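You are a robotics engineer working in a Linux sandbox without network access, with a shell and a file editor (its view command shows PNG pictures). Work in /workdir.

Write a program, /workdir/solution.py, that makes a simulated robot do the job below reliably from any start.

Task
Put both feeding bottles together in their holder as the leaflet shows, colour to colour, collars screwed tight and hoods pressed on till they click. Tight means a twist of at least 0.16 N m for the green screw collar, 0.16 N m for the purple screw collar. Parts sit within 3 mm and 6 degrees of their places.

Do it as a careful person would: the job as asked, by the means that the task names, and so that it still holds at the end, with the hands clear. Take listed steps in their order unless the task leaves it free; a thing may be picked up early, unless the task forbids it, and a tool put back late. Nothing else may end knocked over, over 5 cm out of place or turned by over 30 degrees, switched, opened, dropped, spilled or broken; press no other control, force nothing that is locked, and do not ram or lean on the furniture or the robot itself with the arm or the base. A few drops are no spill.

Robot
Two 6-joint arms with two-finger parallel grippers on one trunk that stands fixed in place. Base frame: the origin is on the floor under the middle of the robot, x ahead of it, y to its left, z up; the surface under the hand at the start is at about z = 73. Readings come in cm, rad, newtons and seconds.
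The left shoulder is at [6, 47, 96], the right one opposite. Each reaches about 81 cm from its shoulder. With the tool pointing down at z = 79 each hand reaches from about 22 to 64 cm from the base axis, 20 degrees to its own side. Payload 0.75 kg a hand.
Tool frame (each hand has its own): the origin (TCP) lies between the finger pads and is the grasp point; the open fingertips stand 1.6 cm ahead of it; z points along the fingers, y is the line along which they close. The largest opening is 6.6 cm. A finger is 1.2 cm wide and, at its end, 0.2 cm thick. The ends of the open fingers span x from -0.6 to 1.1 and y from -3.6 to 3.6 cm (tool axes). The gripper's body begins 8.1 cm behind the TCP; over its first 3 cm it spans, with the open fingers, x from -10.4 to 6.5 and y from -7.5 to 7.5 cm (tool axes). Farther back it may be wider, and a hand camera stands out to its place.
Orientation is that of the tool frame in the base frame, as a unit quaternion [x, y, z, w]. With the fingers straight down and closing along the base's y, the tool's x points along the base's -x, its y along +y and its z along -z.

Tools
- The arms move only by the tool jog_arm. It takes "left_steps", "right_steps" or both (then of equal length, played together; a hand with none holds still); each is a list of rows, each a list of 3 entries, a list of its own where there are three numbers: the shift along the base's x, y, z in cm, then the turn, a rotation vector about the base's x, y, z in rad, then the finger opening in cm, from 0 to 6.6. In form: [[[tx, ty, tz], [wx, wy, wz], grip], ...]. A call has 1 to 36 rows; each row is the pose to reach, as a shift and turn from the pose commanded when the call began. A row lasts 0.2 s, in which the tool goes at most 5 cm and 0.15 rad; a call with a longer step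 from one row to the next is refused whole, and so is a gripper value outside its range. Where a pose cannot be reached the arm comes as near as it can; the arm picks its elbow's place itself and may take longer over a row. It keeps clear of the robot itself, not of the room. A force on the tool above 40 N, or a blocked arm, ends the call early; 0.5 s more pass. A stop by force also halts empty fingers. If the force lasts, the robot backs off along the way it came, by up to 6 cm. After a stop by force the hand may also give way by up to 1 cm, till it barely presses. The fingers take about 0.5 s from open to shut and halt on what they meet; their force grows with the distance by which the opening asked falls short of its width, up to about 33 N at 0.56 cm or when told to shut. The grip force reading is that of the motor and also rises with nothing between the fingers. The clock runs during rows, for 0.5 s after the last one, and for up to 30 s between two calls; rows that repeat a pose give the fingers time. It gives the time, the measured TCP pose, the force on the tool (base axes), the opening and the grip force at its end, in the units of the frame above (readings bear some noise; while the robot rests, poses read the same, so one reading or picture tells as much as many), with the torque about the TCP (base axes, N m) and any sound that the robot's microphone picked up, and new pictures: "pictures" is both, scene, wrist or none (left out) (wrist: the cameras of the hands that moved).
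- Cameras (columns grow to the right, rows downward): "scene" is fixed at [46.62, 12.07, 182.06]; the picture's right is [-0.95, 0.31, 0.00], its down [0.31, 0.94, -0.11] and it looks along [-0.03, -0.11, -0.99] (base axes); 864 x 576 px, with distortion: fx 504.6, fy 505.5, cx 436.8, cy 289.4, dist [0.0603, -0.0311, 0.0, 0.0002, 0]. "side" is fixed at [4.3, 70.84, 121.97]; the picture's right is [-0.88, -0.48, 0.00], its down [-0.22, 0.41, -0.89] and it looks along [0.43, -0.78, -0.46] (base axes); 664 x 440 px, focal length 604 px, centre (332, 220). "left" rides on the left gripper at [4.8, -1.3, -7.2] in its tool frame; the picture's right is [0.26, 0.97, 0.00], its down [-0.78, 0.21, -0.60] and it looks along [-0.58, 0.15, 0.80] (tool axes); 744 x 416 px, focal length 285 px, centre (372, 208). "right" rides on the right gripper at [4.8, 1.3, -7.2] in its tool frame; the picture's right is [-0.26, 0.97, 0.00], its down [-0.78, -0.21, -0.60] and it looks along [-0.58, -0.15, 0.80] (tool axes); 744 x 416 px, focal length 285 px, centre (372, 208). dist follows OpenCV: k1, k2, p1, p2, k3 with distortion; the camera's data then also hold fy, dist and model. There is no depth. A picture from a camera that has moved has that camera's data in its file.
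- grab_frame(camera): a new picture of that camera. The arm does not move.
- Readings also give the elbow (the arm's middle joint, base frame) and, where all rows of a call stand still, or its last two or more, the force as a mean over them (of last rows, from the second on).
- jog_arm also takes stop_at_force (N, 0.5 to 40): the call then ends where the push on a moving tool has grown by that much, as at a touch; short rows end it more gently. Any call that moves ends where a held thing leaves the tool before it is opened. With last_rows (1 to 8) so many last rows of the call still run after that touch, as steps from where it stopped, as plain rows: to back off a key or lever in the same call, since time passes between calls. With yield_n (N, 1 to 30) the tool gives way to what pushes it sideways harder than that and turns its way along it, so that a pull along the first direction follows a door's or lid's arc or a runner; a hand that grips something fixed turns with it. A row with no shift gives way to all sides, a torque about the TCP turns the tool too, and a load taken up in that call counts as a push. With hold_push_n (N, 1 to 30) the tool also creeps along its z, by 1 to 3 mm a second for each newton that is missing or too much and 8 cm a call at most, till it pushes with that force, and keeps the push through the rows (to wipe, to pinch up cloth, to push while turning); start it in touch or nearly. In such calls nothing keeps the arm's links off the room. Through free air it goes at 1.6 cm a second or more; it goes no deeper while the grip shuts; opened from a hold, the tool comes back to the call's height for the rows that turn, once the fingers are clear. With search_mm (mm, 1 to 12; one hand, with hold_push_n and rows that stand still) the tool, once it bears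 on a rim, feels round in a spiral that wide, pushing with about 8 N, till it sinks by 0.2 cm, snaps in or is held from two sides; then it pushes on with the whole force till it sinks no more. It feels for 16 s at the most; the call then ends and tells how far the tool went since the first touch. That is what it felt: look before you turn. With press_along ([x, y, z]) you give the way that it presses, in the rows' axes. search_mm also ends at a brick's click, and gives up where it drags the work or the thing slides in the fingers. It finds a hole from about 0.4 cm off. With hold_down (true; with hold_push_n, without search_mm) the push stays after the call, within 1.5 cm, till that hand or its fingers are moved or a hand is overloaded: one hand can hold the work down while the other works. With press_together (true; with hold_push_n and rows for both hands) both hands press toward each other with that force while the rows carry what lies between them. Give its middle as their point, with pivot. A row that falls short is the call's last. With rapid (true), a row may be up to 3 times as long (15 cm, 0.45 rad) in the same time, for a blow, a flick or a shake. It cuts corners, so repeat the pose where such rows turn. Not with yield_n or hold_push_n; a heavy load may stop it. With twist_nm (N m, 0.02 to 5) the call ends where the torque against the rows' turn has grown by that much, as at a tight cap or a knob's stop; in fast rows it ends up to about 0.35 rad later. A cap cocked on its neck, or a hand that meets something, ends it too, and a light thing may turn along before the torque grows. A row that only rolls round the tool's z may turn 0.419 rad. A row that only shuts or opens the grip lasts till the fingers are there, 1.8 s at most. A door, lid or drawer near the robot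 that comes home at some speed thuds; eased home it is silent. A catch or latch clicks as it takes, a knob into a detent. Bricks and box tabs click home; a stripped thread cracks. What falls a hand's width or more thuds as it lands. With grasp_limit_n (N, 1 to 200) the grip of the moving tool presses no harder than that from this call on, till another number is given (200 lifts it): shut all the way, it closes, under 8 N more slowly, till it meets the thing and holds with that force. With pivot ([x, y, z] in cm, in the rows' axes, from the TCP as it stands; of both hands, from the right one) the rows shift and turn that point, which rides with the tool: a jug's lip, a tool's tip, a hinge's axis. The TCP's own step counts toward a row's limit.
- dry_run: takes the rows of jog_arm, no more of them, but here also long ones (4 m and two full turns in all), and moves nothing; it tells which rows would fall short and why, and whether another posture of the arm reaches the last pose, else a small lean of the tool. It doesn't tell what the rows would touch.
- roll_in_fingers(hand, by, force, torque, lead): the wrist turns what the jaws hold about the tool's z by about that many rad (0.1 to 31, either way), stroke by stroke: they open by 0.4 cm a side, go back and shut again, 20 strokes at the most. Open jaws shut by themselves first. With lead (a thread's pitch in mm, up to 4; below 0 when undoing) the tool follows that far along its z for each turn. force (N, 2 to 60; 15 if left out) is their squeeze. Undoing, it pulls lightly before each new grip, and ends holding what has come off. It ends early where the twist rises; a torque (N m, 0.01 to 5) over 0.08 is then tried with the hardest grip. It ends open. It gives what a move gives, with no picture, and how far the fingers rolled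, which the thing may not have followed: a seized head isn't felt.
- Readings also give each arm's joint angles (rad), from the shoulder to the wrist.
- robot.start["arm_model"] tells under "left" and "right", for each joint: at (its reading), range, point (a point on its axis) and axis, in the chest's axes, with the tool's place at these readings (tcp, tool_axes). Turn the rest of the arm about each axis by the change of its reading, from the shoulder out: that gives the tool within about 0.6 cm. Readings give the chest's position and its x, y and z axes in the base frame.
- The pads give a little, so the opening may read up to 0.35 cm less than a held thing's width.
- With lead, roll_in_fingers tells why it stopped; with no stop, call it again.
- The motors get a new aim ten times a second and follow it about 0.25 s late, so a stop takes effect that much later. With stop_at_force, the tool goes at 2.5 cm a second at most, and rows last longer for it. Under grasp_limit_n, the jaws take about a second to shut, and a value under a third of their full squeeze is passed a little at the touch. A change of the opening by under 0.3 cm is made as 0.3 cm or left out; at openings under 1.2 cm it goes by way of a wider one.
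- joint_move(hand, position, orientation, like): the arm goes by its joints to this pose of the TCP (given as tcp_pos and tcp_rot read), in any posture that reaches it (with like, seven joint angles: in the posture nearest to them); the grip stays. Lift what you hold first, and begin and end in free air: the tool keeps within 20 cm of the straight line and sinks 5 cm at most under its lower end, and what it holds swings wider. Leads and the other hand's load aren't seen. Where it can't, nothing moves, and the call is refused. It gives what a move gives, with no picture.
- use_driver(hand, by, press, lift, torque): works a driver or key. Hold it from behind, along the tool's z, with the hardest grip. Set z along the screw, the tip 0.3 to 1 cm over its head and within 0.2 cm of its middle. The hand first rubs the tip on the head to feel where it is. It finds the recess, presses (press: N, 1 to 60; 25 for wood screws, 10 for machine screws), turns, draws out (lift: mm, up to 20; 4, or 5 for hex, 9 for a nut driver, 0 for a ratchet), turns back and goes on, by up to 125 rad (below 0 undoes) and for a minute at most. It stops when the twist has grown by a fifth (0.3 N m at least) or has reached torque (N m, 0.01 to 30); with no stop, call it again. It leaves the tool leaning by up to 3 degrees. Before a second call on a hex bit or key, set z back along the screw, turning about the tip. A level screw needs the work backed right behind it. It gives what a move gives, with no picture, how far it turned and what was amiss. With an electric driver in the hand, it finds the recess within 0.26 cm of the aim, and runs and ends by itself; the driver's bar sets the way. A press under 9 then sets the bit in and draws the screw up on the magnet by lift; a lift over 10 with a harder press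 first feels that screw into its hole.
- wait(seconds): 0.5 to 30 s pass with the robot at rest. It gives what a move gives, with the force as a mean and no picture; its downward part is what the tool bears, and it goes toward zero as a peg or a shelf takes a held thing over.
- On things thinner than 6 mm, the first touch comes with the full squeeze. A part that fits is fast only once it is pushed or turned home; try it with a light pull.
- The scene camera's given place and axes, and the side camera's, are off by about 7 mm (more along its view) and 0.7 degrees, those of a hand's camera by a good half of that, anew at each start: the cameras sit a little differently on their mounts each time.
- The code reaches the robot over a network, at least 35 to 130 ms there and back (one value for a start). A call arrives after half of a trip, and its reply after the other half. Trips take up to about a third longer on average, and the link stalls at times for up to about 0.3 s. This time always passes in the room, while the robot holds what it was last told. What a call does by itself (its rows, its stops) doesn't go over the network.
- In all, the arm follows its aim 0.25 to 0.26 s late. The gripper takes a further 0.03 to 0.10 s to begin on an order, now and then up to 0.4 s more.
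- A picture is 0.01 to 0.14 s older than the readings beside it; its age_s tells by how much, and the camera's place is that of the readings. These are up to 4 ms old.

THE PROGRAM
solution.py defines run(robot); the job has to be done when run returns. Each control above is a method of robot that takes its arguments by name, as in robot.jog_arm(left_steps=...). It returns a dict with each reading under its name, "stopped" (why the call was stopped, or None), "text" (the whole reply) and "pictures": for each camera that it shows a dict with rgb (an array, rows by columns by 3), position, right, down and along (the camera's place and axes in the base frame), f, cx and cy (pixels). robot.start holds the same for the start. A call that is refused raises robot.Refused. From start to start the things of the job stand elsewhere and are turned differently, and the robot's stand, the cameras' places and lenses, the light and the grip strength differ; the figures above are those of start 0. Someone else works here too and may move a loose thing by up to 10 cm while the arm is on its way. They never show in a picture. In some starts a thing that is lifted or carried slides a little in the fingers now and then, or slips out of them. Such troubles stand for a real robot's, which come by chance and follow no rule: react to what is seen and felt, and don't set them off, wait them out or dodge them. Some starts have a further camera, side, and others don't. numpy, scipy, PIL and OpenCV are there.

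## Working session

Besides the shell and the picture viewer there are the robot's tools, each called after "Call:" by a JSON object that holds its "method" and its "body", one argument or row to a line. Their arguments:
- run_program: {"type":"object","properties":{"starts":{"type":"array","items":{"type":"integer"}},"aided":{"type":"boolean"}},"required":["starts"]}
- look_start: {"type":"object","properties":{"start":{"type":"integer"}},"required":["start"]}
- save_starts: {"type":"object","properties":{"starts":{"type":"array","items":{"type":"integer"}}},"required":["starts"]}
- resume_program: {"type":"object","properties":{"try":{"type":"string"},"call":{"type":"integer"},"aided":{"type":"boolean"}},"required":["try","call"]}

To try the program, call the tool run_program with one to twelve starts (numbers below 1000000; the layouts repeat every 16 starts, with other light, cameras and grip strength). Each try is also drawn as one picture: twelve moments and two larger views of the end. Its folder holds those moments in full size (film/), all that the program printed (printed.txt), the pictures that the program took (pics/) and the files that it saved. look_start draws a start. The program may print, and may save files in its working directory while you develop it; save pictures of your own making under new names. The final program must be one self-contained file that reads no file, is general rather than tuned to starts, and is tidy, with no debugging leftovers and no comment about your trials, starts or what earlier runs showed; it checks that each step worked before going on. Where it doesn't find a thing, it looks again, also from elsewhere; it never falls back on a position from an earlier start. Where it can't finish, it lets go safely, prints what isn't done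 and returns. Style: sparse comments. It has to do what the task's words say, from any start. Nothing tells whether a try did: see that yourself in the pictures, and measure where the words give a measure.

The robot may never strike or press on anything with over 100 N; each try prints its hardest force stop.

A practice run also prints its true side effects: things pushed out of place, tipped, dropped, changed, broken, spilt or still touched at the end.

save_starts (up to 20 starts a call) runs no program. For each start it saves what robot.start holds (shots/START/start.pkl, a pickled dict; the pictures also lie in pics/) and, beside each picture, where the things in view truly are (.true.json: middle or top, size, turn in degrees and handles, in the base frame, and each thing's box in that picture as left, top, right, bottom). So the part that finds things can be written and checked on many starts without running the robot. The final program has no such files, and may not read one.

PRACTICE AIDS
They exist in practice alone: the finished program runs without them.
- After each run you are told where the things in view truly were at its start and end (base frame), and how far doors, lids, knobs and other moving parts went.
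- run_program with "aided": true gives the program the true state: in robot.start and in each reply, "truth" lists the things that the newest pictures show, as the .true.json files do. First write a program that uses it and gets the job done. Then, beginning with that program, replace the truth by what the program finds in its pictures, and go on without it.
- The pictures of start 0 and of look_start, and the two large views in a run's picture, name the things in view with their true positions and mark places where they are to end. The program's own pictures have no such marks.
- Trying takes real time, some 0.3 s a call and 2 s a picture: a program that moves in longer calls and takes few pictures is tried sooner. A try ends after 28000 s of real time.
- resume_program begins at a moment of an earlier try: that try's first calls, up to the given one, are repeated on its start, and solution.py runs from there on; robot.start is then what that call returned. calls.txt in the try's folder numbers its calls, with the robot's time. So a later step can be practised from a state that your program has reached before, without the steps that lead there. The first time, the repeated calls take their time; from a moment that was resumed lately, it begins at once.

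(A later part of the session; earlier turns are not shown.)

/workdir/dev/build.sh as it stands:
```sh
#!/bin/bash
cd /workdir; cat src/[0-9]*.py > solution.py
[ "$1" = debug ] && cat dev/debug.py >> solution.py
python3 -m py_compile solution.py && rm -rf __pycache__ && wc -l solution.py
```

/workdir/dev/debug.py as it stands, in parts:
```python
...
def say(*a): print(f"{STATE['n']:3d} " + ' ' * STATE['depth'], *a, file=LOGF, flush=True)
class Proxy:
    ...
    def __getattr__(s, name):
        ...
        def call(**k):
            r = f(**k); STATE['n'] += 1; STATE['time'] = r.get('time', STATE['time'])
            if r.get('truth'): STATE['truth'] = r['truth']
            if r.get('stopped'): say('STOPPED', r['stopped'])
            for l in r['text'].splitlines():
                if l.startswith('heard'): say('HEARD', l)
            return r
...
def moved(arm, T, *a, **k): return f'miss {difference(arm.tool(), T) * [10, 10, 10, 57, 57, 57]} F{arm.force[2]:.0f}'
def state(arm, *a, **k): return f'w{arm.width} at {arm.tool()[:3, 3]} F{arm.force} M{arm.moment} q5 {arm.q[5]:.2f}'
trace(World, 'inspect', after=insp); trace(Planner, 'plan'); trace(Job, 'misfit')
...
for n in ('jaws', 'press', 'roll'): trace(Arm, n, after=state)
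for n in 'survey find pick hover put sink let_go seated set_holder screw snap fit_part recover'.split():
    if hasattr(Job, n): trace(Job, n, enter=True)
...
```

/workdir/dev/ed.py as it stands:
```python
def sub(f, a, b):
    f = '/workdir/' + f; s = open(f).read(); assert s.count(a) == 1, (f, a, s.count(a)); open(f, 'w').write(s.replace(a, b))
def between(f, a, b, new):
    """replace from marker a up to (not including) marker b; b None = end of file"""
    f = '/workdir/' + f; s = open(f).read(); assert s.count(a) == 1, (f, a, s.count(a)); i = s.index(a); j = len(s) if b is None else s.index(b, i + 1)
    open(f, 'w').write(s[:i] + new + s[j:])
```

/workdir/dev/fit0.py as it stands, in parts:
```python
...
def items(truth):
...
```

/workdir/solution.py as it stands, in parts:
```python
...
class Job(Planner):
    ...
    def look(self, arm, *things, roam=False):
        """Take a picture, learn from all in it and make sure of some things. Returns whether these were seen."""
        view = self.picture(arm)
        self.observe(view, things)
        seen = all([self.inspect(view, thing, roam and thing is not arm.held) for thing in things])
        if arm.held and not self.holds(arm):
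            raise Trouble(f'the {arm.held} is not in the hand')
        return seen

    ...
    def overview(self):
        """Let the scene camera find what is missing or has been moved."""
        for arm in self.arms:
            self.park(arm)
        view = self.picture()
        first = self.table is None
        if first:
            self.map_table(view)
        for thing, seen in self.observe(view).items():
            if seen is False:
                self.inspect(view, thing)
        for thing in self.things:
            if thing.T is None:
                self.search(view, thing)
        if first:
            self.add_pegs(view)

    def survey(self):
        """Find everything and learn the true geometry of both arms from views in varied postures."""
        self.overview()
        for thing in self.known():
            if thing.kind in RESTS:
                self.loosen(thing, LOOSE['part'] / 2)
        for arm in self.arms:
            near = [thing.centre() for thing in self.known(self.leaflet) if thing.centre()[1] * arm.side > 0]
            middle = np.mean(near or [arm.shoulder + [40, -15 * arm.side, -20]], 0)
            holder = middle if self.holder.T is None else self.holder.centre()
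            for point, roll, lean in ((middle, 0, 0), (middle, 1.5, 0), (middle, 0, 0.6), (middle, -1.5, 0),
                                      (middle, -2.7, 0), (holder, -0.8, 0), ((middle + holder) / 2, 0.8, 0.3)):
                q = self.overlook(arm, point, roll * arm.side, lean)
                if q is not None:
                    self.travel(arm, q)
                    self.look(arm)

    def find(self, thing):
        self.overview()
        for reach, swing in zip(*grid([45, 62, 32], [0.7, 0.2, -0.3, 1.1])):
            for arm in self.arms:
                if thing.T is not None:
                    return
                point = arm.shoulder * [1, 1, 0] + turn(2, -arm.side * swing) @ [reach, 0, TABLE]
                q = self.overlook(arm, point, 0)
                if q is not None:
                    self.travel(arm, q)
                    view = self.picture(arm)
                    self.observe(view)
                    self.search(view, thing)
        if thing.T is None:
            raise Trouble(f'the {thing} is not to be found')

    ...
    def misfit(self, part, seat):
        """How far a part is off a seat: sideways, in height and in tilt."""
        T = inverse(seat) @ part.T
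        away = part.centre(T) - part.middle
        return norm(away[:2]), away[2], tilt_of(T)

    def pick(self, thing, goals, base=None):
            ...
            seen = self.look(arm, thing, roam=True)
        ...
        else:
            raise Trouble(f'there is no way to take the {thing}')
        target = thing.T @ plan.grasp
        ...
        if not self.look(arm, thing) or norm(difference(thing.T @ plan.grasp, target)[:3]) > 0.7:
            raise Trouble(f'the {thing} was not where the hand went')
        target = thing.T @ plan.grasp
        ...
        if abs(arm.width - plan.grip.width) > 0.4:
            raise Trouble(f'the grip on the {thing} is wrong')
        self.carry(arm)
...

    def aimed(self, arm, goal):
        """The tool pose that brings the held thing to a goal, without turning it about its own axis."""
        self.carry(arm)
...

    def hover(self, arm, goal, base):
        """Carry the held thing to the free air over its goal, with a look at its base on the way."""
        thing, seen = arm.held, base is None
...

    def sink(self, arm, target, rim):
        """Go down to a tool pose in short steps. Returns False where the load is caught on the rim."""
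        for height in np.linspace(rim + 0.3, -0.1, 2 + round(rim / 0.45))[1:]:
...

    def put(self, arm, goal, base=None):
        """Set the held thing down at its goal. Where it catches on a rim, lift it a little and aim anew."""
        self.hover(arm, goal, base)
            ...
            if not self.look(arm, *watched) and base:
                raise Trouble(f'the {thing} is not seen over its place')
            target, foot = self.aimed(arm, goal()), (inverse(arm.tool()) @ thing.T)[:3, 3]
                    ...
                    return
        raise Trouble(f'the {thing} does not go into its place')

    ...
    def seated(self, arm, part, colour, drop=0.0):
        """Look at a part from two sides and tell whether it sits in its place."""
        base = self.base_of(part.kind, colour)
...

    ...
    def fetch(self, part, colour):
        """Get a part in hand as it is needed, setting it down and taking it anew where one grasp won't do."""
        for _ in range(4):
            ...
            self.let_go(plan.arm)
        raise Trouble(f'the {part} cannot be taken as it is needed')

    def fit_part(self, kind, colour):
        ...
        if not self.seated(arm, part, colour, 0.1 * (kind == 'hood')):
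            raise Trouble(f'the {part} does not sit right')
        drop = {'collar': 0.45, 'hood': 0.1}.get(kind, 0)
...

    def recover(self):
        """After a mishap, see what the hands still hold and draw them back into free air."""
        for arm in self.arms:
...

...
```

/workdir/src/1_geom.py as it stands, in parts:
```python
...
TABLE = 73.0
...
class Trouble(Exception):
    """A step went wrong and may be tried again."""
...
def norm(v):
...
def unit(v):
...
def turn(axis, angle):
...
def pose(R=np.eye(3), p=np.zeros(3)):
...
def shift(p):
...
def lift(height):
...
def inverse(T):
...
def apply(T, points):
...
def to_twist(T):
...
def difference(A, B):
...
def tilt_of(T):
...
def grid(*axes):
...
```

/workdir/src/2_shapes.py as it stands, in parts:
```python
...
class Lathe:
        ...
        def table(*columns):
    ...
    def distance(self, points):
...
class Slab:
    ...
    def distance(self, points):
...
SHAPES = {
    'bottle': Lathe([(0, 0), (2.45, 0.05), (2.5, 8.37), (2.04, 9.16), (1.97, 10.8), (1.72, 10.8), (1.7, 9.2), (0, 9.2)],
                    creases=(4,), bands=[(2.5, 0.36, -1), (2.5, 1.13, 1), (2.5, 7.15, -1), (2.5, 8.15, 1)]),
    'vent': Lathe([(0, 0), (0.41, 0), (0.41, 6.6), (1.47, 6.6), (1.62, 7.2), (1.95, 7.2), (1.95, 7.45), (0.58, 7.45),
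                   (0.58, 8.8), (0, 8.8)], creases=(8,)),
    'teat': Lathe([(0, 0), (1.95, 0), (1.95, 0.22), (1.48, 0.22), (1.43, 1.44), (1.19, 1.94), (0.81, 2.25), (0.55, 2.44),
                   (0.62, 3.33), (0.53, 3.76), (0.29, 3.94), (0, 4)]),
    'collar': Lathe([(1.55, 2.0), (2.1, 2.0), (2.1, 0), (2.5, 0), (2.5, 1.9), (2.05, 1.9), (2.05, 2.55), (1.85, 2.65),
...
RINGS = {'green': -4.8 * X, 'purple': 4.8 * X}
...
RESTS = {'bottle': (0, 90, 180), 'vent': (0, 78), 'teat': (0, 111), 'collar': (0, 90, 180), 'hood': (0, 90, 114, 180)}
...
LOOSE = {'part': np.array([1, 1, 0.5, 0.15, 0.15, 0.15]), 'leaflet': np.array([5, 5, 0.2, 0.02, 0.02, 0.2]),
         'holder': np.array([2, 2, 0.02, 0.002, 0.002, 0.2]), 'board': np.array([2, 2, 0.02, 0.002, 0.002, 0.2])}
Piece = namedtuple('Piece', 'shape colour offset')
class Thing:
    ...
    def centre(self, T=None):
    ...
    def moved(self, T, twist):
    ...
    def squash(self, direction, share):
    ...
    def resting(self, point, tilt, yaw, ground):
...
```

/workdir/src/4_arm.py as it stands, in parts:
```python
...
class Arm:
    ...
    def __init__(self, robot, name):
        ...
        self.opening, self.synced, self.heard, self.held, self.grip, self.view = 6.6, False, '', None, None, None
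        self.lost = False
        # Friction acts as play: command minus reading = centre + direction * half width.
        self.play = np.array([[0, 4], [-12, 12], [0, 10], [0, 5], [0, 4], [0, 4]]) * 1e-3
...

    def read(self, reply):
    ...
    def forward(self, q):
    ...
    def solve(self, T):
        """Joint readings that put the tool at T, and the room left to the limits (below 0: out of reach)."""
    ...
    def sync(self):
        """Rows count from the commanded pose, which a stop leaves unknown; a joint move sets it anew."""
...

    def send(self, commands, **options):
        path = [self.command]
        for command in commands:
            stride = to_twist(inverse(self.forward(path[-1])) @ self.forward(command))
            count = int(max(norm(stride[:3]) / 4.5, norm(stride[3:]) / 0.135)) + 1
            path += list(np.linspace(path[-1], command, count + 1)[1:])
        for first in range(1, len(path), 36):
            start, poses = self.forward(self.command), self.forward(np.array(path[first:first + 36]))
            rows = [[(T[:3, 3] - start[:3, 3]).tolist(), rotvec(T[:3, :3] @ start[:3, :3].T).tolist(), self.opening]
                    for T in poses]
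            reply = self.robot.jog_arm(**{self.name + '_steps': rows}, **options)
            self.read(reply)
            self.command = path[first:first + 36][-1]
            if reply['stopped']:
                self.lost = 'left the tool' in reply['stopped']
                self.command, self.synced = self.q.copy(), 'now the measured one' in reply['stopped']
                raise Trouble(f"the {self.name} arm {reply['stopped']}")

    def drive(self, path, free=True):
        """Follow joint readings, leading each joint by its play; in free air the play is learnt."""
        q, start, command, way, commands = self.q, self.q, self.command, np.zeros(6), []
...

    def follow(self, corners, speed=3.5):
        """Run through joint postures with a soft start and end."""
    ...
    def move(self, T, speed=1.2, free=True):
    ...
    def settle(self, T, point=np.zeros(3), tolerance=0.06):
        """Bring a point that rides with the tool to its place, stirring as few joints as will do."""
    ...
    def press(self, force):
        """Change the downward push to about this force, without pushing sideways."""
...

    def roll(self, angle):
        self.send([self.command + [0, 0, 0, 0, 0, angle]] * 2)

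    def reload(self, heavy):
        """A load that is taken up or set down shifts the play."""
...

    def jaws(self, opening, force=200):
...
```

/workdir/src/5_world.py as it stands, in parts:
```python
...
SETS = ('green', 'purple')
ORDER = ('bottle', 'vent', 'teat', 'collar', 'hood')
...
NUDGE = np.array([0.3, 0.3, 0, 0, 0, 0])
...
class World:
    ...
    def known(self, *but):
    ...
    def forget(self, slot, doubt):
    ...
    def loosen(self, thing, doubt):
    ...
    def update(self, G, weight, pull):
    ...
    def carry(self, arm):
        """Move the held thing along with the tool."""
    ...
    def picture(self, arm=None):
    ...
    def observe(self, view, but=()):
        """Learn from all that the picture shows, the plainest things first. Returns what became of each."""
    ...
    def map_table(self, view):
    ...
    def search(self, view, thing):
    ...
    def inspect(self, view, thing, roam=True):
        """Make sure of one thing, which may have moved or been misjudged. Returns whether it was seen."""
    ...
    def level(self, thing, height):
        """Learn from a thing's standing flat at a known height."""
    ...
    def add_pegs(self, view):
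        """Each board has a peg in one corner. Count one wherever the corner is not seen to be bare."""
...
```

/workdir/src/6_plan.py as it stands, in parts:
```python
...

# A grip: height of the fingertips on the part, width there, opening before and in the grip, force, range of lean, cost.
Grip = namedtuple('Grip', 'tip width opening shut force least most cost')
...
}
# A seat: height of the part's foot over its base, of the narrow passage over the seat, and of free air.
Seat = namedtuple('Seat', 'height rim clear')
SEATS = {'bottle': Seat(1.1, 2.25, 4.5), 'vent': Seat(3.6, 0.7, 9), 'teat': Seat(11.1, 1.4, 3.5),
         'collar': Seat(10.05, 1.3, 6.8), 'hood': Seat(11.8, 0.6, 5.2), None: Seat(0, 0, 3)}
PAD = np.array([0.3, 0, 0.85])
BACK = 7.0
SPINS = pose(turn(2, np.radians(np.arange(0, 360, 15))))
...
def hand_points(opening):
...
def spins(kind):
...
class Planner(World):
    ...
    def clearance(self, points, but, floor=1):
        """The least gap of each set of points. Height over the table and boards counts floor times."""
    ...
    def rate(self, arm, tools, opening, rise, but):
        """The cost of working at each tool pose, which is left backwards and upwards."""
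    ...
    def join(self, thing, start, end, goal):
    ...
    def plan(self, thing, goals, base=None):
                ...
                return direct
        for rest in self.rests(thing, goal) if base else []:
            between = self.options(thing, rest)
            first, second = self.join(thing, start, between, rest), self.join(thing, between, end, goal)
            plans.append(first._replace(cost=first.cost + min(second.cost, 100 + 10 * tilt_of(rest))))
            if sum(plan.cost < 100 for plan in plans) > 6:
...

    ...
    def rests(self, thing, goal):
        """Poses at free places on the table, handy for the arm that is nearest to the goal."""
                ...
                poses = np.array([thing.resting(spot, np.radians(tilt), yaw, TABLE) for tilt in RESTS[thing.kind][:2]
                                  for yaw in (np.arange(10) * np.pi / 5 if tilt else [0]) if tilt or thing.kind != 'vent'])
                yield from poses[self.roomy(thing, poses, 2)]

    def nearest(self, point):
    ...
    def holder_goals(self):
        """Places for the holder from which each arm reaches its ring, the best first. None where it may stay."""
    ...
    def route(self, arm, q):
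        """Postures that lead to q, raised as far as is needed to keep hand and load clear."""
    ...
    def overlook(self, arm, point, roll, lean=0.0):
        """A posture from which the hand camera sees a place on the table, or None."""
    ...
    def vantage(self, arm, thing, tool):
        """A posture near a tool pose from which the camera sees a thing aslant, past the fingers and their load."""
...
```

```bash
cd /workdir; cp -r src /tmp/src_025; PYTHONPATH=dev python3 - <<'EOF'
from ed import *
sub('src/2_shapes.py', """[(0, 0), (1.95, 0), (1.95, 0.22), (1.48, 0.22), (1.43, 1.44), (1.19, 1.94), (0.81, 2.25), (0.55, 2.44),
                   (0.62, 3.33), (0.53, 3.76), (0.29, 3.94), (0, 4)]""", """[(0, 0), (1.925, 0), (1.925, 0.22), (1.48, 0.22), (1.42, 1.44), (1.185, 1.94), (0.81, 2.25), (0.54, 2.44),
                   (0.61, 3.33), (0.51, 3.76), (0.28, 3.94), (0, 4)]""")
sub('src/4_arm.py', "        self.lost = False\n", "")
between('src/4_arm.py', "    def send(self", "    def drive(", '''    def send(self, commands, **options):
        path = [self.command]
        for command in commands:
            stride = to_twist(inverse(self.forward(path[-1])) @ self.forward(command))
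            count = int(max(norm(stride[:3]) / 4.5, max(norm(stride[3:]), abs(command - path[-1])[5]) / 0.135)) + 1
            path += list(np.linspace(path[-1], command, count + 1)[1:])
        for first in range(1, len(path), 36):
            steps = difference(self.forward(np.array(path[first:first + 36])), self.forward(self.command))
            for before, step in zip(steps, steps[1:]):
                if norm(step[3:] - before[3:]) > np.pi:
                    step[3:] -= 2 * np.pi * unit(step[3:])
            rows = [[step[:3].tolist(), step[3:].tolist(), self.opening] for step in steps]
            reply = self.robot.jog_arm(**{self.name + '_steps': rows}, **options)
            self.read(reply)
            self.command = path[first:first + 36][-1]
            if reply['stopped']:
                self.command, self.synced = self.q.copy(), 'now the measured one' in reply['stopped']
                raise Trouble(f"the {self.name} arm stopped: {reply['stopped']}")

''')
between('src/4_arm.py', "    def roll(self", "    def reload(", '''    def roll(self, angle, **options):
        self.send([self.command + [0, 0, 0, 0, 0, angle]], **options)

''')
between('src/6_plan.py', "# A grip:", "# A seat:", '''# A grip: height of the fingertips on the part, width there, opening before it, force, range of lean, cost.
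Grip = namedtuple('Grip', 'tip width opening force least most cost')
GRIPS = {
    'holder': [Grip(1.6, 4.65, 6.6, 200, 0, 20, 0)],
    'bottle': [Grip(6.3, 4.8, 6.6, 200, 0, 60, 0), Grip(4.6, 4.8, 6.6, 200, 30, 180, 0.3)],
    'vent': [Grip(7.8, 1.1, 4.8, 20, 0, 60, 0), Grip(4.0, 0.75, 3.0, 20, 55, 125, 5)],
    'teat': [Grip(0.55, 2.65, 5.0, 2, 0, 130, 0), Grip(0.8, 2.65, 5.0, 2, 0, 130, 2)],
    'collar': [Grip(0.35, 4.85, 6.6, 200, 0, 180, 0), Grip(0.75, 4.85, 6.6, 200, 0, 60, 2)],
    'hood': [Grip(0.4, 4.8, 6.6, 200, 0, 180, 0), Grip(0.8, 4.8, 6.6, 200, 0, 60, 2)],
}
''')
sub('src/6_plan.py', """        for rest in self.rests(thing, goal) if base else []:
            between""", """        for rest in self.rests(thing, goal) if base else []:
            if thing.kind == 'vent' and tilt_of(rest) < 0.1:
                continue
            between""")
sub('src/6_plan.py', " if tilt else [0]) if tilt or thing.kind != 'vent'])", " if tilt else [0])])")
EOF
cat > src/7_job.py <<'EOF'


# ---------------------------------------------------------------- the job

TWIST, STROKE, THREAD = 0.26, 4.8, 3 * np.pi
SUNK = {'collar': 0.45, 'hood': 0.1}


class Job(Planner):

    def __init__(self, robot):
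        super().__init__(robot)
        self.turned, self.clicked = dict.fromkeys(SETS, 0.0), set()

    def travel(self, arm, q):
        for other in self.arms:
            if other is not arm and q is not arm.home:
                self.park(other)
        if not arm.synced:
            arm.sync()
        arm.follow(self.route(arm, q))

    def park(self, arm):
        if abs(arm.q - arm.home).max() > 0.1:
            self.travel(arm, arm.home)

    def visit(self, arm, point, roll=0.0, lean=0.0):
        q = self.overlook(arm, point, roll, lean)
        if q is not None:
            self.travel(arm, q)
        return q is not None

    def look(self, arm, *things, roam=False):
        """Take a picture, learn from all in it and make sure of some things. Returns whether each was seen."""
        if arm.held and not self.holds(arm):
            raise Trouble(f'the {arm.held} is not in the hand')
        view = self.picture(arm)
        self.observe(view, things)
        return [bool(self.inspect(view, thing, roam and thing is not arm.held)) for thing in things]

    def holds(self, arm):
        self.carry(arm)
        gap = arm.held.distance(apply(arm.tool(), PAD))[0]
        return arm.width > 0.5 * arm.grip.width and gap < (2.5 if arm.held is self.holder else 0.8)

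    def overview(self):
        """Let the scene camera find what is missing or has been moved."""
        for arm in self.arms:
            self.park(arm)
            self.carry(arm)
        view, first = self.picture(), self.table is None
        if first:
            self.map_table(view)
        for thing, seen in self.observe(view, [arm.held for arm in self.arms]).items():
            if seen is False:
                self.inspect(view, thing)
        for thing in self.things:
            if thing.T is None:
                self.search(view, thing)
        if first:
            self.add_pegs(view)

    def survey(self):
        """Find everything and learn the true geometry of both arms from views in varied postures."""
        self.overview()
        for thing in self.known():
            if thing.kind in RESTS:
                self.loosen(thing, LOOSE['part'] / 2)
        for arm in self.arms:
            near = [thing.centre() for thing in self.known(self.leaflet) if thing.centre()[1] * arm.side > 0]
            middle = np.mean(near or [arm.shoulder + [40, -15 * arm.side, -20]], 0)
            holder = middle if self.holder.T is None else self.holder.centre()
            for point, roll, lean in ((middle, 0, 0), (middle, 1.5, 0), (middle, 0, 0.6), (middle, -1.5, 0),
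                                      (middle, -2.7, 0), (holder, -0.8, 0), ((middle + holder) / 2, 0.8, 0.3)):
                if self.visit(arm, point, roll * arm.side, lean):
                    self.look(arm)
        if self.holder.T is None:
            self.find(self.holder)

    def find(self, thing):
        """Search from above, then with the hand cameras all over the table."""
        self.overview()
        for arm in self.arms:
            for reach, swing in zip(*grid([45, 62, 32], [0.7, 0.2, -0.3, 1.1])):
                point = arm.shoulder * [1, 1, 0] + turn(2, -arm.side * swing) @ [reach, 0, TABLE]
                if thing.T is None and self.visit(arm, point):
                    view = self.picture(arm)
                    self.observe(view)
                    self.search(view, thing)
        if thing.T is None:
            raise Trouble(f'the {thing} is not to be found')

    def base_of(self, kind, colour):
        return self.holder if kind == 'bottle' else self.parts['bottle', colour]

    def seat_of(self, kind, colour):
        base = self.base_of(kind, colour)
        return base.T @ shift(RINGS[colour] * (base is self.holder) + SEATS[kind].height * Z)

    def misfit(self, part, seat):
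        """How far a part is off a seat: sideways, in height and in tilt."""
        T = inverse(seat) @ part.T
        away = part.centre(T) - part.middle
        return norm(away[:2]), away[2], tilt_of(T)

    def approach(self, thing, goals, base):
        """Go to where a thing is seen and can be taken on its way to one of the goals. Returns the plan."""
        seen = False
        for attempt in range(8):
            if thing.T is None:
                self.find(thing)
            plan = self.plan(thing, goals, base)
            if plan is None:
                arm, seen = self.nearest(thing.centre()), False
                if self.visit(arm, thing.centre(), attempt % 3 - 1) and not all(self.look(arm, thing, roam=True)):
                    thing.T = None
                continue
            arm, gate = plan.arm, thing.T @ plan.grasp @ shift(-BACK * Z)
            away = difference(gate, arm.tool())
            if seen and norm(away[:3]) < 1.5 and norm(away[3:]) < 0.2:
                arm.settle(gate, tolerance=0.2)
                return plan
            arm.opening = plan.grip.opening
            self.travel(arm, arm.solve(gate)[0])
            seen, = self.look(arm, thing, roam=True)
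            if not seen:
                thing.T = None
            elif tilt_of(thing.T) < 0.09 and thing.kind in RESTS:
                for ground in (TABLE, TABLE + 0.8):
                    if abs(thing.T[2, 3] - ground) < 0.3:
                        self.level(thing, ground)
        raise Trouble(f'there is no way to take the {thing}')

    def pick(self, thing, goals, base=None):
        plan = self.approach(thing, goals, base)
        arm, target = plan.arm, thing.T @ plan.grasp
        arm.opening = plan.grip.opening
        arm.move(target @ shift(-1.2 * Z))
        if not all(self.look(arm, thing)) or norm(difference(thing.T @ plan.grasp, target)[:3]) > 0.7:
            raise Trouble(f'the {thing} was not where the hand went')
        target = thing.T @ plan.grasp
        arm.settle(target @ shift(-1.2 * Z), PAD, 0.1)
        arm.move(target, speed=0.4)
        arm.settle(target, PAD, 0.13)
        arm.jaws(0, plan.grip.force)
        if abs(arm.width - plan.grip.width) > 0.4:
            raise Trouble(f'the grip on the {thing} is wrong')
        self.carry(arm)
        self.loosen(thing, [0.08, 0.08, 0.04, 0.02, 0.02, 0.02])
        arm.held, arm.grip = thing, plan.grip
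        arm.reload(thing is self.holder)
        arm.move(lift(4.5 if thing.kind == 'vent' else 3) @ arm.tool())
        self.look(arm, thing)
        return plan

    def aimed(self, arm, goal):
        """The tool pose that brings the held thing to a goal, without turning it about its own axis."""
        self.carry(arm)
        M = inverse(goal) @ arm.held.T
        spin = np.arctan2(M[1, 0] - M[0, 1], M[0, 0] + M[1, 1]) if arm.held.kind in RESTS else 0
        return goal @ pose(turn(2, spin)) @ inverse(arm.held.T) @ arm.tool()

    def gate(self, arm, goal, base=None):
        """The best tool pose that holds the load in the free air over a goal, or None."""
        self.carry(arm)
        thing, clear = arm.held, SEATS[base and arm.held.kind].clear
        tools = goal @ spins(thing.kind) @ inverse(thing.T) @ arm.tool()
        cost = self.rate(arm, tools, arm.grip.opening, clear, [thing, base])
        return lift(clear) @ tools[cost.argmin()] if np.isfinite(cost.min()) else None

    def hover(self, arm, goal, base):
        """Carry the held thing to the free air over its goal, with a look at its base on the way."""
        sure = base is None
        for _ in range(4):
            before = goal()
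            gate = self.gate(arm, before, base)
            if gate is None:
                raise Trouble(f'the {arm.held} cannot be brought to its place as it is held')
            if sure:
                return self.travel(arm, arm.solve(gate)[0])
            self.travel(arm, self.vantage(arm, base, gate))
            seen = self.look(arm, base, arm.held)[0]
            sure = seen and norm(difference(goal(), before)[:3]) < 1.5
            if not seen:
                self.overview()
        raise Trouble(f'the place for the {arm.held} could not be made out')

    def sink(self, arm, target, rim):
        """Go down to a tool pose in short steps. Returns False where the load is caught on the rim."""
        for height in np.linspace(rim + 0.3, -0.1, 2 + round(rim / 0.45))[1:]:
            arm.move(lift(height) @ target, speed=0.15, free=False)
            above = arm.tool()[2, 3] - target[2, 3]
            if above - height > (0.35 if above > rim - 0.4 else 0.7):
                break
        return above < max(rim - 0.4, 0.3)

    def put(self, arm, goal, base=None):
        """Set the held thing down at its goal. Where it catches on a rim, lift it a little and aim anew."""
        self.hover(arm, goal, base)
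        thing, seat = arm.held, SEATS[base and arm.held.kind]
        watched = [base, thing] if base else [thing]
        self.look(arm, *watched)
        arm.settle(lift(seat.clear) @ self.aimed(arm, goal()), tolerance=0.2)
        for _ in range(10):
            arm.move(lift(seat.rim + 0.3) @ self.aimed(arm, goal()), speed=0.5)
            if not self.look(arm, *watched)[-1] and base:
                raise Trouble(f'the {thing} is not seen over its place')
            target, foot = self.aimed(arm, goal()), (inverse(arm.tool()) @ thing.T)[:3, 3]
            arm.settle(lift(seat.rim + 0.3) @ target, foot, 0.06 if base else 0.2)
            if self.sink(arm, target, seat.rim) or not base:
                seen = self.look(arm, *watched)[-1]
                aside, above, tilt = self.misfit(thing, goal())
                if not base or seen and aside < 0.35 and above < 0.45 and tilt < 0.12:
                    return
        raise Trouble(f'the {thing} does not go into its place')

    def empty(self, arm):
        thing, arm.held = arm.held, None
        if thing.kind == 'teat':
            thing.squash(Z, 1)
        arm.reload(thing is self.holder)
        return thing

    def let_go(self, arm):
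        self.carry(arm)
        self.loosen(self.empty(arm), [0.15, 0.15, 0.2, 0.04, 0.04, 0.04])
        arm.jaws(arm.grip.opening)
        arm.move(arm.tool() @ shift(-BACK * Z))

    def set_down(self, arm):
        """Leave the held thing at some free place on the table."""
        thing = arm.held
        here = [thing.resting(thing.centre(), 0, np.arctan2(thing.T[1, 0], thing.T[0, 0]), TABLE)]
        for rest in self.rests(thing, thing.T) if thing.kind in RESTS else here:
            if self.gate(arm, rest) is not None:
                self.put(arm, lambda: rest)
                return self.let_go(arm)
        raise Trouble(f'there is no place to leave the {thing}')

    def set_holder(self):
        for arm in self.arms:
            if arm.held:
                self.set_down(arm)
        if self.holder.T is None:
            self.find(self.holder)
        goals = self.holder_goals()
        if len(goals):
            plan = self.pick(self.holder, goals)
            self.put(plan.arm, lambda: plan.goal)
            self.let_go(plan.arm)
            self.level(self.holder, TABLE)
            if not all(self.look(plan.arm, self.holder)):
                self.overview()

    def fetch(self, part, colour):
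        """Get a part in hand as it is needed, setting it down and taking it anew where one grasp won't do."""
        for _ in range(4):
            self.overview()
            seat = self.seat_of(part.kind, colour)
            plan = self.pick(part, [seat], self.base_of(part.kind, colour))
            if plan.goal is seat:
                return plan.arm
            self.put(plan.arm, lambda: plan.goal)
            self.let_go(plan.arm)
        raise Trouble(f'the {part} cannot be taken as it is needed')

    def seated(self, arm, part, colour, sunk=0.0):
        """Look at a part from two sides and tell whether it sits in its place."""
        base = self.base_of(part.kind, colour)
        self.look(arm, base, part)
        self.travel(arm, self.vantage(arm, part, arm.tool()))
        seen = self.look(arm, base, part)[1]
        seat = lift(-sunk) @ self.seat_of(part.kind, colour)
        _, above, tilt = self.misfit(part, seat)
        if not seen or not -0.5 < above < 0.3 or tilt > 0.09:
            return False
        self.level(part, seat[2, 3])
        return self.misfit(part, seat)[0] < 0.25

    def over(self, colour, height):
        """Bring an open hand above a bottle, wound back for screwing. Returns the arm and its pose on the bottle."""
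        bottle = self.parts['bottle', colour]
        arm, tools = self.nearest(bottle.centre()), lift(height) @ SPINS @ pose(turn(1, np.pi))
        q, room = arm.solve(bottle.T @ tools)
        best = abs(q[:, 5] + STROKE / 2).argmin()
        if room[best] < -0.05:
            raise Trouble(f'the {bottle} is out of reach')
        arm.opening = 6.6
        self.travel(arm, arm.solve(bottle.T @ tools[best] @ shift(-5.5 * Z))[0])
        return arm, tools[best]

    def arrived(self, part, colour):
        """Whether a part that was left or lost on the way has come to sit in its place."""
        seat = self.seat_of(part.kind, colour)
        if part.T is not None and self.misfit(part, seat)[0] > 2:
            return False
        arm = self.nearest(seat[:3, 3])
        if not self.visit(arm, part.centre(seat)):
            return False
        if part.T is None:
            part.T = seat
            self.forget(part.slot, LOOSE['part'] / 2)
        if not self.look(arm, self.base_of(part.kind, colour), part)[1]:
            part.T = None
        return part.T is not None and self.seated(arm, part, colour)

    def place(self, kind, colour):
        part, base = self.parts[kind, colour], self.base_of(kind, colour)
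        arm = next((arm for arm in self.arms if arm.held is part), None)
        if not arm and (part in self.clicked or self.arrived(part, colour)):
            return
        arm = arm or self.fetch(part, colour)
        self.loosen(base, NUDGE / 8)
        self.put(arm, lambda: self.seat_of(kind, colour), base)
        if kind == 'hood':
            self.snap(arm, part)
        self.let_go(arm)
        if not self.seated(arm, part, colour):
            raise Trouble(f'the {part} does not sit right')

    def screw(self, colour):
        """Turn a collar down in strokes until it resists, pressing so that the bottle does not turn along."""
        bottle, collar = self.parts['bottle', colour], self.parts['collar', colour]
        arm, tool = self.over(colour, SEATS['collar'].height + 1.9)
        if not any(self.look(arm, bottle, collar)):
            self.overview()
            raise Trouble(f'the {bottle} is not seen')
        arm.move(bottle.T @ tool)
        for _ in range(5):
            self.loosen(collar, [0.02, 0.02, 0.2, 0, 0, 0])
            self.look(arm, bottle, collar)
            arm.settle(lift(-SUNK['collar'] * min(self.turned[colour] / THREAD, 1)) @ bottle.T @ tool, tolerance=0.1)
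            rest = arm.q
            arm.jaws(0)
            if abs(arm.width - GRIPS['collar'][0].width) > 0.3:
                raise Trouble(f'the grip on the {collar} is wrong')
            for _ in range(3):
                arm.press(24 if self.turned[colour] < THREAD + 3 else 32)
            try:
                arm.roll(STROKE, twist_nm=TWIST)
                resists = False
            except Trouble as stop:
                resists = 'twist' in str(stop) or 'torque' in str(stop)
                if not resists:
                    raise
            self.turned[colour] += arm.q[5] - rest[5]
            arm.jaws(6.6)
            if not arm.synced:
                arm.sync()
            arm.drive([np.r_[rest[:5], arm.q[5]]], free=False)
            if resists and self.turned[colour] > THREAD - 1.5:
                arm.move(arm.tool() @ shift(-BACK * Z))
                self.loosen(collar, [0.05, 0.05, 0.3, 0.02, 0.02, 0.02])
                if self.seated(arm, collar, colour, SUNK['collar']):
                    return
                break
            arm.roll(rest[5] - arm.q[5])
        raise Trouble(f'the {collar} is not screwed down')

    def snap(self, arm, hood):
        """Press a gripped hood harder and harder until it clicks."""
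        arm.heard, rest = '', arm.q
        for force in (6, 12, 17, 22, 26, 30, 33, 33):
            arm.press(force)
            if 'snap' in arm.heard or 'click' in arm.heard:
                self.clicked.add(hood)
                break
        arm.drive([rest], free=False)

    def press_home(self, colour):
        """Where a hood has not clicked yet, take it from straight above and press again."""
        bottle, hood = self.parts['bottle', colour], self.parts['hood', colour]
        if hood not in self.clicked:
            arm, tool = self.over(colour, SEATS['hood'].height + 2)
            self.look(arm, bottle, hood)
            arm.move(bottle.T @ tool)
            arm.settle(bottle.T @ tool, tolerance=0.1)
            arm.jaws(0)
            self.snap(arm, hood)
            arm.jaws(6.6)
            arm.move(arm.tool() @ shift(-BACK * Z))
        if hood not in self.clicked:
            raise Trouble(f'the {hood} does not click')

    def recover(self, regrip):
        """After a mishap, see what the hands still hold and draw them back into free air."""
        for arm in self.arms:
            if not arm.synced:
                arm.sync()
            if arm.held:
                arm.jaws(0, arm.grip.force)
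                if not self.holds(arm):
                    self.empty(arm).T = None
            if arm.held:
                arm.move(lift(4 if arm.tool()[2, 3] < 95 else 0) @ arm.tool())
                if regrip:
                    self.set_down(arm)
            elif self.clearance(apply(arm.tool(), hand_points(arm.width)), []) < 3:
                arm.jaws(6.6)
                arm.move(arm.tool() @ shift(-BACK * Z))

    def persist(self, step, *args):
        for attempt in range(9):
            try:
                if attempt:
                    self.recover(regrip=attempt % 3 == 0)
                return step(*args)
            except (Trouble, self.robot.Refused) as trouble:
                failure = trouble
        raise Trouble(failure)

    def fit(self, kind, colour):
        twins = [self.parts[kind, each] for each in SETS]
        if kind in ('vent', 'teat') and colour == SETS[0] and all(twin.T is not None for twin in twins):
            self.parts.update(zip([(kind, each) for each in SETS], sorted(twins, key=lambda twin: -twin.T[1, 3])))
        part, base = self.parts[kind, colour], self.base_of(kind, colour)
        self.persist(self.place, kind, colour)
        if kind in SUNK:
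            self.persist(self.screw if kind == 'collar' else self.press_home, colour)
        if kind == 'bottle':
            self.mounted.append(part)
        else:
            base.pieces.append(Piece(SHAPES[kind], part.colour, lift(SEATS[kind].height - SUNK.get(kind, 0))))
            self.things.remove(part)

    def withdraw(self):
        self.recover(regrip=True)
        for arm in self.arms:
            self.park(arm)

    def run(self):
        steps = [(kind, colour) for kind in ORDER for colour in SETS]
        try:
            self.persist(self.survey)
            self.persist(self.set_holder)
            while steps:
                self.fit(*steps[0])
                del steps[0]
        except Trouble as trouble:
            print(f'Stopped because {trouble}. Not done:', ', '.join(f'{kind} of the {colour} bottle' for kind, colour in steps))
        try:
            self.persist(self.withdraw)
        except Trouble as trouble:
            print(f'The hands are not clear because {trouble}.')


def run(robot):
    Job(robot).run()
EOF
PYTHONPATH=dev python3 - <<'EOF'
from ed import *
sub('dev/debug.py', "'survey find pick hover put sink let_go seated set_holder screw snap fit_part recover'", "'survey find pick hover put sink let_go seated set_holder screw snap place press_home arrived set_down recover'")
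sub('dev/debug.py', "def state(arm, *a, **k): return f'w{arm.width} at {arm.tool()[:3, 3]} F{arm.force} M{arm.moment} q5 {arm.q[5]:.2f}'", "def state(arm, *a, **k): return f'w{arm.width} at {arm.tool()[:3, 3]} F{arm.force} M{arm.moment} q5 {arm.q[5]:.2f} lag {(arm.command - arm.q)[5] * 1e3:.0f}'")
sub('dev/debug.py', "if r.get('stopped'): say('STOPPED', r['stopped'])", "if r.get('stopped'): say('STOPPED', r['stopped'], r.get('left_moment'), r.get('right_moment'))")
EOF
dev/build.sh debug
```

```text
1664 solution.py
```

Call:
{"method": "run_program", "body": {
  "starts": [15,0,9],
  "aided": true
}}

```text
start 15: the program ran to its end; ended at 1011 s after 570 calls; force stops 0; side effects: none; picture: runs/026_start15/film.png
truly, at the start (base frame, cm): twin bottle holder middle [40.2, -1.8, 74.8], turned -76.0 degrees; green banded bottle middle [54.1, 41.5, 79.2], turned -13.0 degrees; blue vent tube middle [54.5, 26.0, 78.2], turned -90.0 degrees; amber teat middle [46.5, 30.9, 75.8], turned 109.0 degrees; purple banded bottle middle [50.9, -27.3, 79.2], turned -72.0 degrees; blue vent tube middle [53.2, -19.7, 78.2], turned -171.0 degrees; amber teat middle [44.3, -19.9, 75.8], turned -21.0 degrees; green screw collar middle [34.7, 28.3, 74.3], turned -62.0 degrees; green teat hood middle [35.7, 44.7, 75.1], turned 138.0 degrees; purple screw collar middle [34.1, -23.1, 74.3], turned 110.0 degrees; purple teat hood middle [63.8, -26.8, 75.1], turned 78.0 degrees; green bottle board middle [48.5, 32.0, 74.9], turned -90.0 degrees
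truly, at the end (base frame, cm): twin bottle holder middle [40.0, -1.7, 74.8], turned -77.0 degrees; green banded bottle middle [39.0, 2.9, 79.5], turned 147.0 degrees; blue vent tube middle [39.0, 2.8, 82.1], turned 104.0 degrees; amber teat middle [39.0, 2.8, 87.2], turned -39.0 degrees; purple banded bottle middle [41.0, -6.4, 79.5], turned -15.0 degrees; blue vent tube middle [41.0, -6.5, 82.1], turned -127.0 degrees; amber teat middle [40.9, -6.5, 87.2], turned 11.0 degrees; green screw collar middle [39.0, 2.9, 85.0], turned 164.0 degrees; green teat hood middle [39.0, 2.9, 88.0], turned -9.0 degrees; purple screw collar middle [41.0, -6.4, 85.0], turned -48.0 degrees; purple teat hood middle [41.0, -6.4, 88.0], turned 165.0 degrees; green bottle board middle [48.5, 32.0, 74.9], turned -90.0 degrees

start 0: the program ran to its end; ended at 943 s after 588 calls; force stops 0; side effects: none; picture: runs/026_start0/film.png
truly, at the start (base frame, cm): twin bottle holder middle [41.1, -13.9, 74.8], turned -23.0 degrees; green banded bottle middle [56.8, 31.3, 79.2], turned 62.0 degrees; blue vent tube middle [43.9, 36.9, 77.4], turned 20.0 degrees; amber teat middle [56.2, 20.0, 75.8], turned 104.0 degrees; purple banded bottle middle [54.0, -40.2, 79.2], turned 28.0 degrees; blue vent tube middle [35.1, -25.4, 77.4], turned -7.0 degrees; amber teat middle [51.3, -28.0, 75.8], turned 159.0 degrees; green screw collar middle [38.7, 22.6, 75.1], turned 10.0 degrees; green teat hood middle [46.0, 28.5, 75.9], turned -90.0 degrees; purple screw collar middle [48.5, -46.1, 75.1], turned -119.0 degrees; purple teat hood middle [40.8, -42.3, 75.6], turned 108.0 degrees; purple bottle board middle [54.4, -38.4, 74.9], turned -113.0 degrees; green bottle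 board middle [48.5, 22.0, 74.9], turned -90.0 degrees
truly, at the end (base frame, cm): twin bottle holder middle [41.3, -1.7, 74.8], turned -63.0 degrees; green banded bottle middle [39.2, 2.6, 79.5], turned 159.0 degrees; blue vent tube middle [39.2, 2.6, 82.1], turned 149.0 degrees; amber teat middle [39.3, 2.6, 87.2], turned -113.0 degrees; purple banded bottle middle [43.5, -5.9, 79.5], turned -29.0 degrees; blue vent tube middle [43.6, -5.9, 82.1], turned -123.0 degrees; amber teat middle [43.6, -5.9, 87.2], turned 165.0 degrees; green screw collar middle [39.2, 2.6, 85.0], turned -4.0 degrees; green teat hood middle [39.2, 2.6, 88.0], turned -122.0 degrees; purple screw collar middle [43.5, -5.9, 85.1], turned 17.0 degrees; purple teat hood middle [43.5, -5.9, 88.0], turned 17.0 degrees; purple bottle board middle [54.5, -38.4, 74.9], turned -113.0 degrees

start 9: the program ran to its end; ended at 1348 s after 888 calls; force stops 0; side effects: none; picture: runs/026_start9/film.png
truly, at the start (base frame, cm): twin bottle holder middle [36.2, -1.9, 74.8], turned 17.0 degrees; green banded bottle middle [37.1, 50.8, 78.4], turned 84.0 degrees; blue vent tube middle [45.0, 34.0, 78.2], turned 11.0 degrees; amber teat middle [34.1, 31.9, 75.8], turned -120.0 degrees; purple banded bottle middle [61.9, -17.2, 78.4], turned 123.0 degrees; blue vent tube middle [42.8, -35.7, 77.4], turned -165.0 degrees; amber teat middle [29.1, -13.4, 75.0], turned 137.0 degrees; green screw collar middle [30.2, 39.1, 74.9], turned -53.0 degrees; green teat hood middle [47.2, 50.6, 75.1], turned 43.0 degrees; purple screw collar middle [59.0, -29.2, 74.3], turned 5.0 degrees; purple teat hood middle [29.3, -31.5, 75.1], turned -67.0 degrees; green bottle board middle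 [40.0, 33.0, 74.9], turned -120.0 degrees; purple bottle board middle [44.5, -21.0, 74.9], turned -90.0 degrees; feeding bottle leaflet middle [72.7, 15.4, 86.3], turned -106.0 degrees
truly, at the end (base frame, cm): twin bottle holder middle [37.6, -0.4, 74.8], turned -43.0 degrees; green banded bottle middle [34.1, 2.9, 79.5], turned 180.0 degrees; blue vent tube middle [34.2, 2.8, 82.1], turned 120.0 degrees; amber teat middle [34.2, 2.8, 87.2], turned -171.0 degrees; purple banded bottle middle [41.1, -3.7, 79.5], turned -114.0 degrees; blue vent tube middle [41.1, -3.7, 82.1], turned -56.0 degrees; amber teat middle [41.2, -3.7, 87.2], turned 171.0 degrees; green screw collar middle [34.1, 2.9, 85.0], turned 94.0 degrees; green teat hood middle [34.1, 2.9, 88.0], turned 14.0 degrees; purple screw collar middle [41.1, -3.7, 85.0], turned -20.0 degrees; purple teat hood middle [41.1, -3.7, 88.0], turned -137.0 degrees; green bottle board middle [40.0, 33.0, 74.9], turned -120.0 degrees
```

```bash
cd /workdir; for s in 15 0 9; do echo == $s; cat runs/026_start$s/printed.txt | head; grep -E "TROUBLE|STOPPED|HEARD|ADOPT|END" runs/026_start$s/log.txt | sed -E 's/ +/ /g' | cut -c1-190 | uniq; done
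```

```text
== 15
354 TROUBLE the green collar is not screwed down
379 STOPPED stopped in row 22 (left hand): the torque grew by the amount asked; the commanded pose is now the measured one [0.05, -0.1, -0.07] [-0.02, -0.03, 0.01]
482 STOPPED stopped in row 22 (right hand): the torque grew by the amount asked; the commanded pose is now the measured one [-0.04, -0.04, -0.01] [-0.06, 0.16, -0.09]
494 ADOPT ghoo mark 0.82 [ 0.1 -0.06 0.25 1.88 0.88 -0.2 ]
518 HEARD heard: snap
528 ADOPT phoo mark 0.35 [ 7.49 -3.18 0.11 -0.3 -4.72 -0.06]
563 HEARD heard: snap
567 ADOPT phoo mark 0.78 [-0.15 0.66 -0.02 13.17 0.03 0.01]
569 TROUBLE the purple hood does not sit right
570 END cpu 68.987933127 robot time 1011.0
== 0
172 ADOPT bven mark 0.75 [ 0.29 0.31 -0.03 2.46 -2.04 -0.3 ]
226 ADOPT atea mark 0.75 [ 0.07 -0.03 0. 2.12 0.08 -1.8 ]
245 ADOPT atea mark 0.49 [ -0.04 -0.11 0.46 -14.6 1.27 0.43]
404 STOPPED stopped in row 3 (left hand): the torque grew by the amount asked; the commanded pose is now the measured one [0.03, 0.0, -0.06] [0.03, -0.01, -0.04]
480 STOPPED stopped in row 11 (right hand): the torque grew by the amount asked; the commanded pose is now the measured one [-0.01, -0.01, 0.0] [-0.11, 0.01, -0.1]
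511 TROUBLE the green hood is not seen over its place
534 HEARD heard: snap
544 ADOPT phoo mark 0.84 [-0.19 -0.02 0.4 0.31 2.32 -4.25]
557 ADOPT phoo mark 0.80 [ 0.31 -0.11 0.09 -1.8 -7.88 -0.41]
579 HEARD heard: snap
588 END cpu 75.06212933600001 robot time 942.8
== 9
161 TROUBLE the green bottle does not go into its place
289 ADOPT bven mark 0.55 [ 0.01 0.05 -0. 0.18 0.17 0.15]
486 TROUBLE the green collar is not screwed down
500 STOPPED stopped in row 18 (left hand): the torque grew by the amount asked; the commanded pose is now the measured one [0.04, 0.02, -0.05] [0.02, -0.01, 0.03]
605 STOPPED stopped in row 3 (right hand): the torque grew by the amount asked; the commanded pose is now the measured one [0.03, 0.01, -0.01] [0.0, 0.09, -0.07]
643 TROUBLE the place for the green hood could not be made out
661 TROUBLE the place for the green hood could not be made out
679 TROUBLE the place for the green hood could not be made out
696 ADOPT ghoo mark 0.77 [-0.05 -0.02 0.22 0.56 -1.02 1.38]
738 ADOPT ghoo mark 0.61 [ 0.53 -0.14 0.14 -3.62 -13.03 -0.61]
746 TROUBLE the green hood is not seen over its place
766 ADOPT ghoo mark 0.59 [ 0.26 -0.12 0.03 -2.52 -6.64 -0.49]
774 ADOPT ghoo mark 0.61 [-0.08 0.11 0.03 1.78 0.99 0.2 ]
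778 ADOPT ghoo mark 0.57 [ 0.1 -0.08 0.03 -1.77 -2.74 -0.47]
782 HEARD heard: snap
792 ADOPT phoo mark 1.00 [-0.06 0.08 0.41 2.03 1.62 -0.05]
807 ADOPT phoo mark 0.81 [-0.06 -0.04 0. -1.03 2.44 -1.01]
881 HEARD heard: snap
888 END cpu 112.020690572 robot time 1347.5
```

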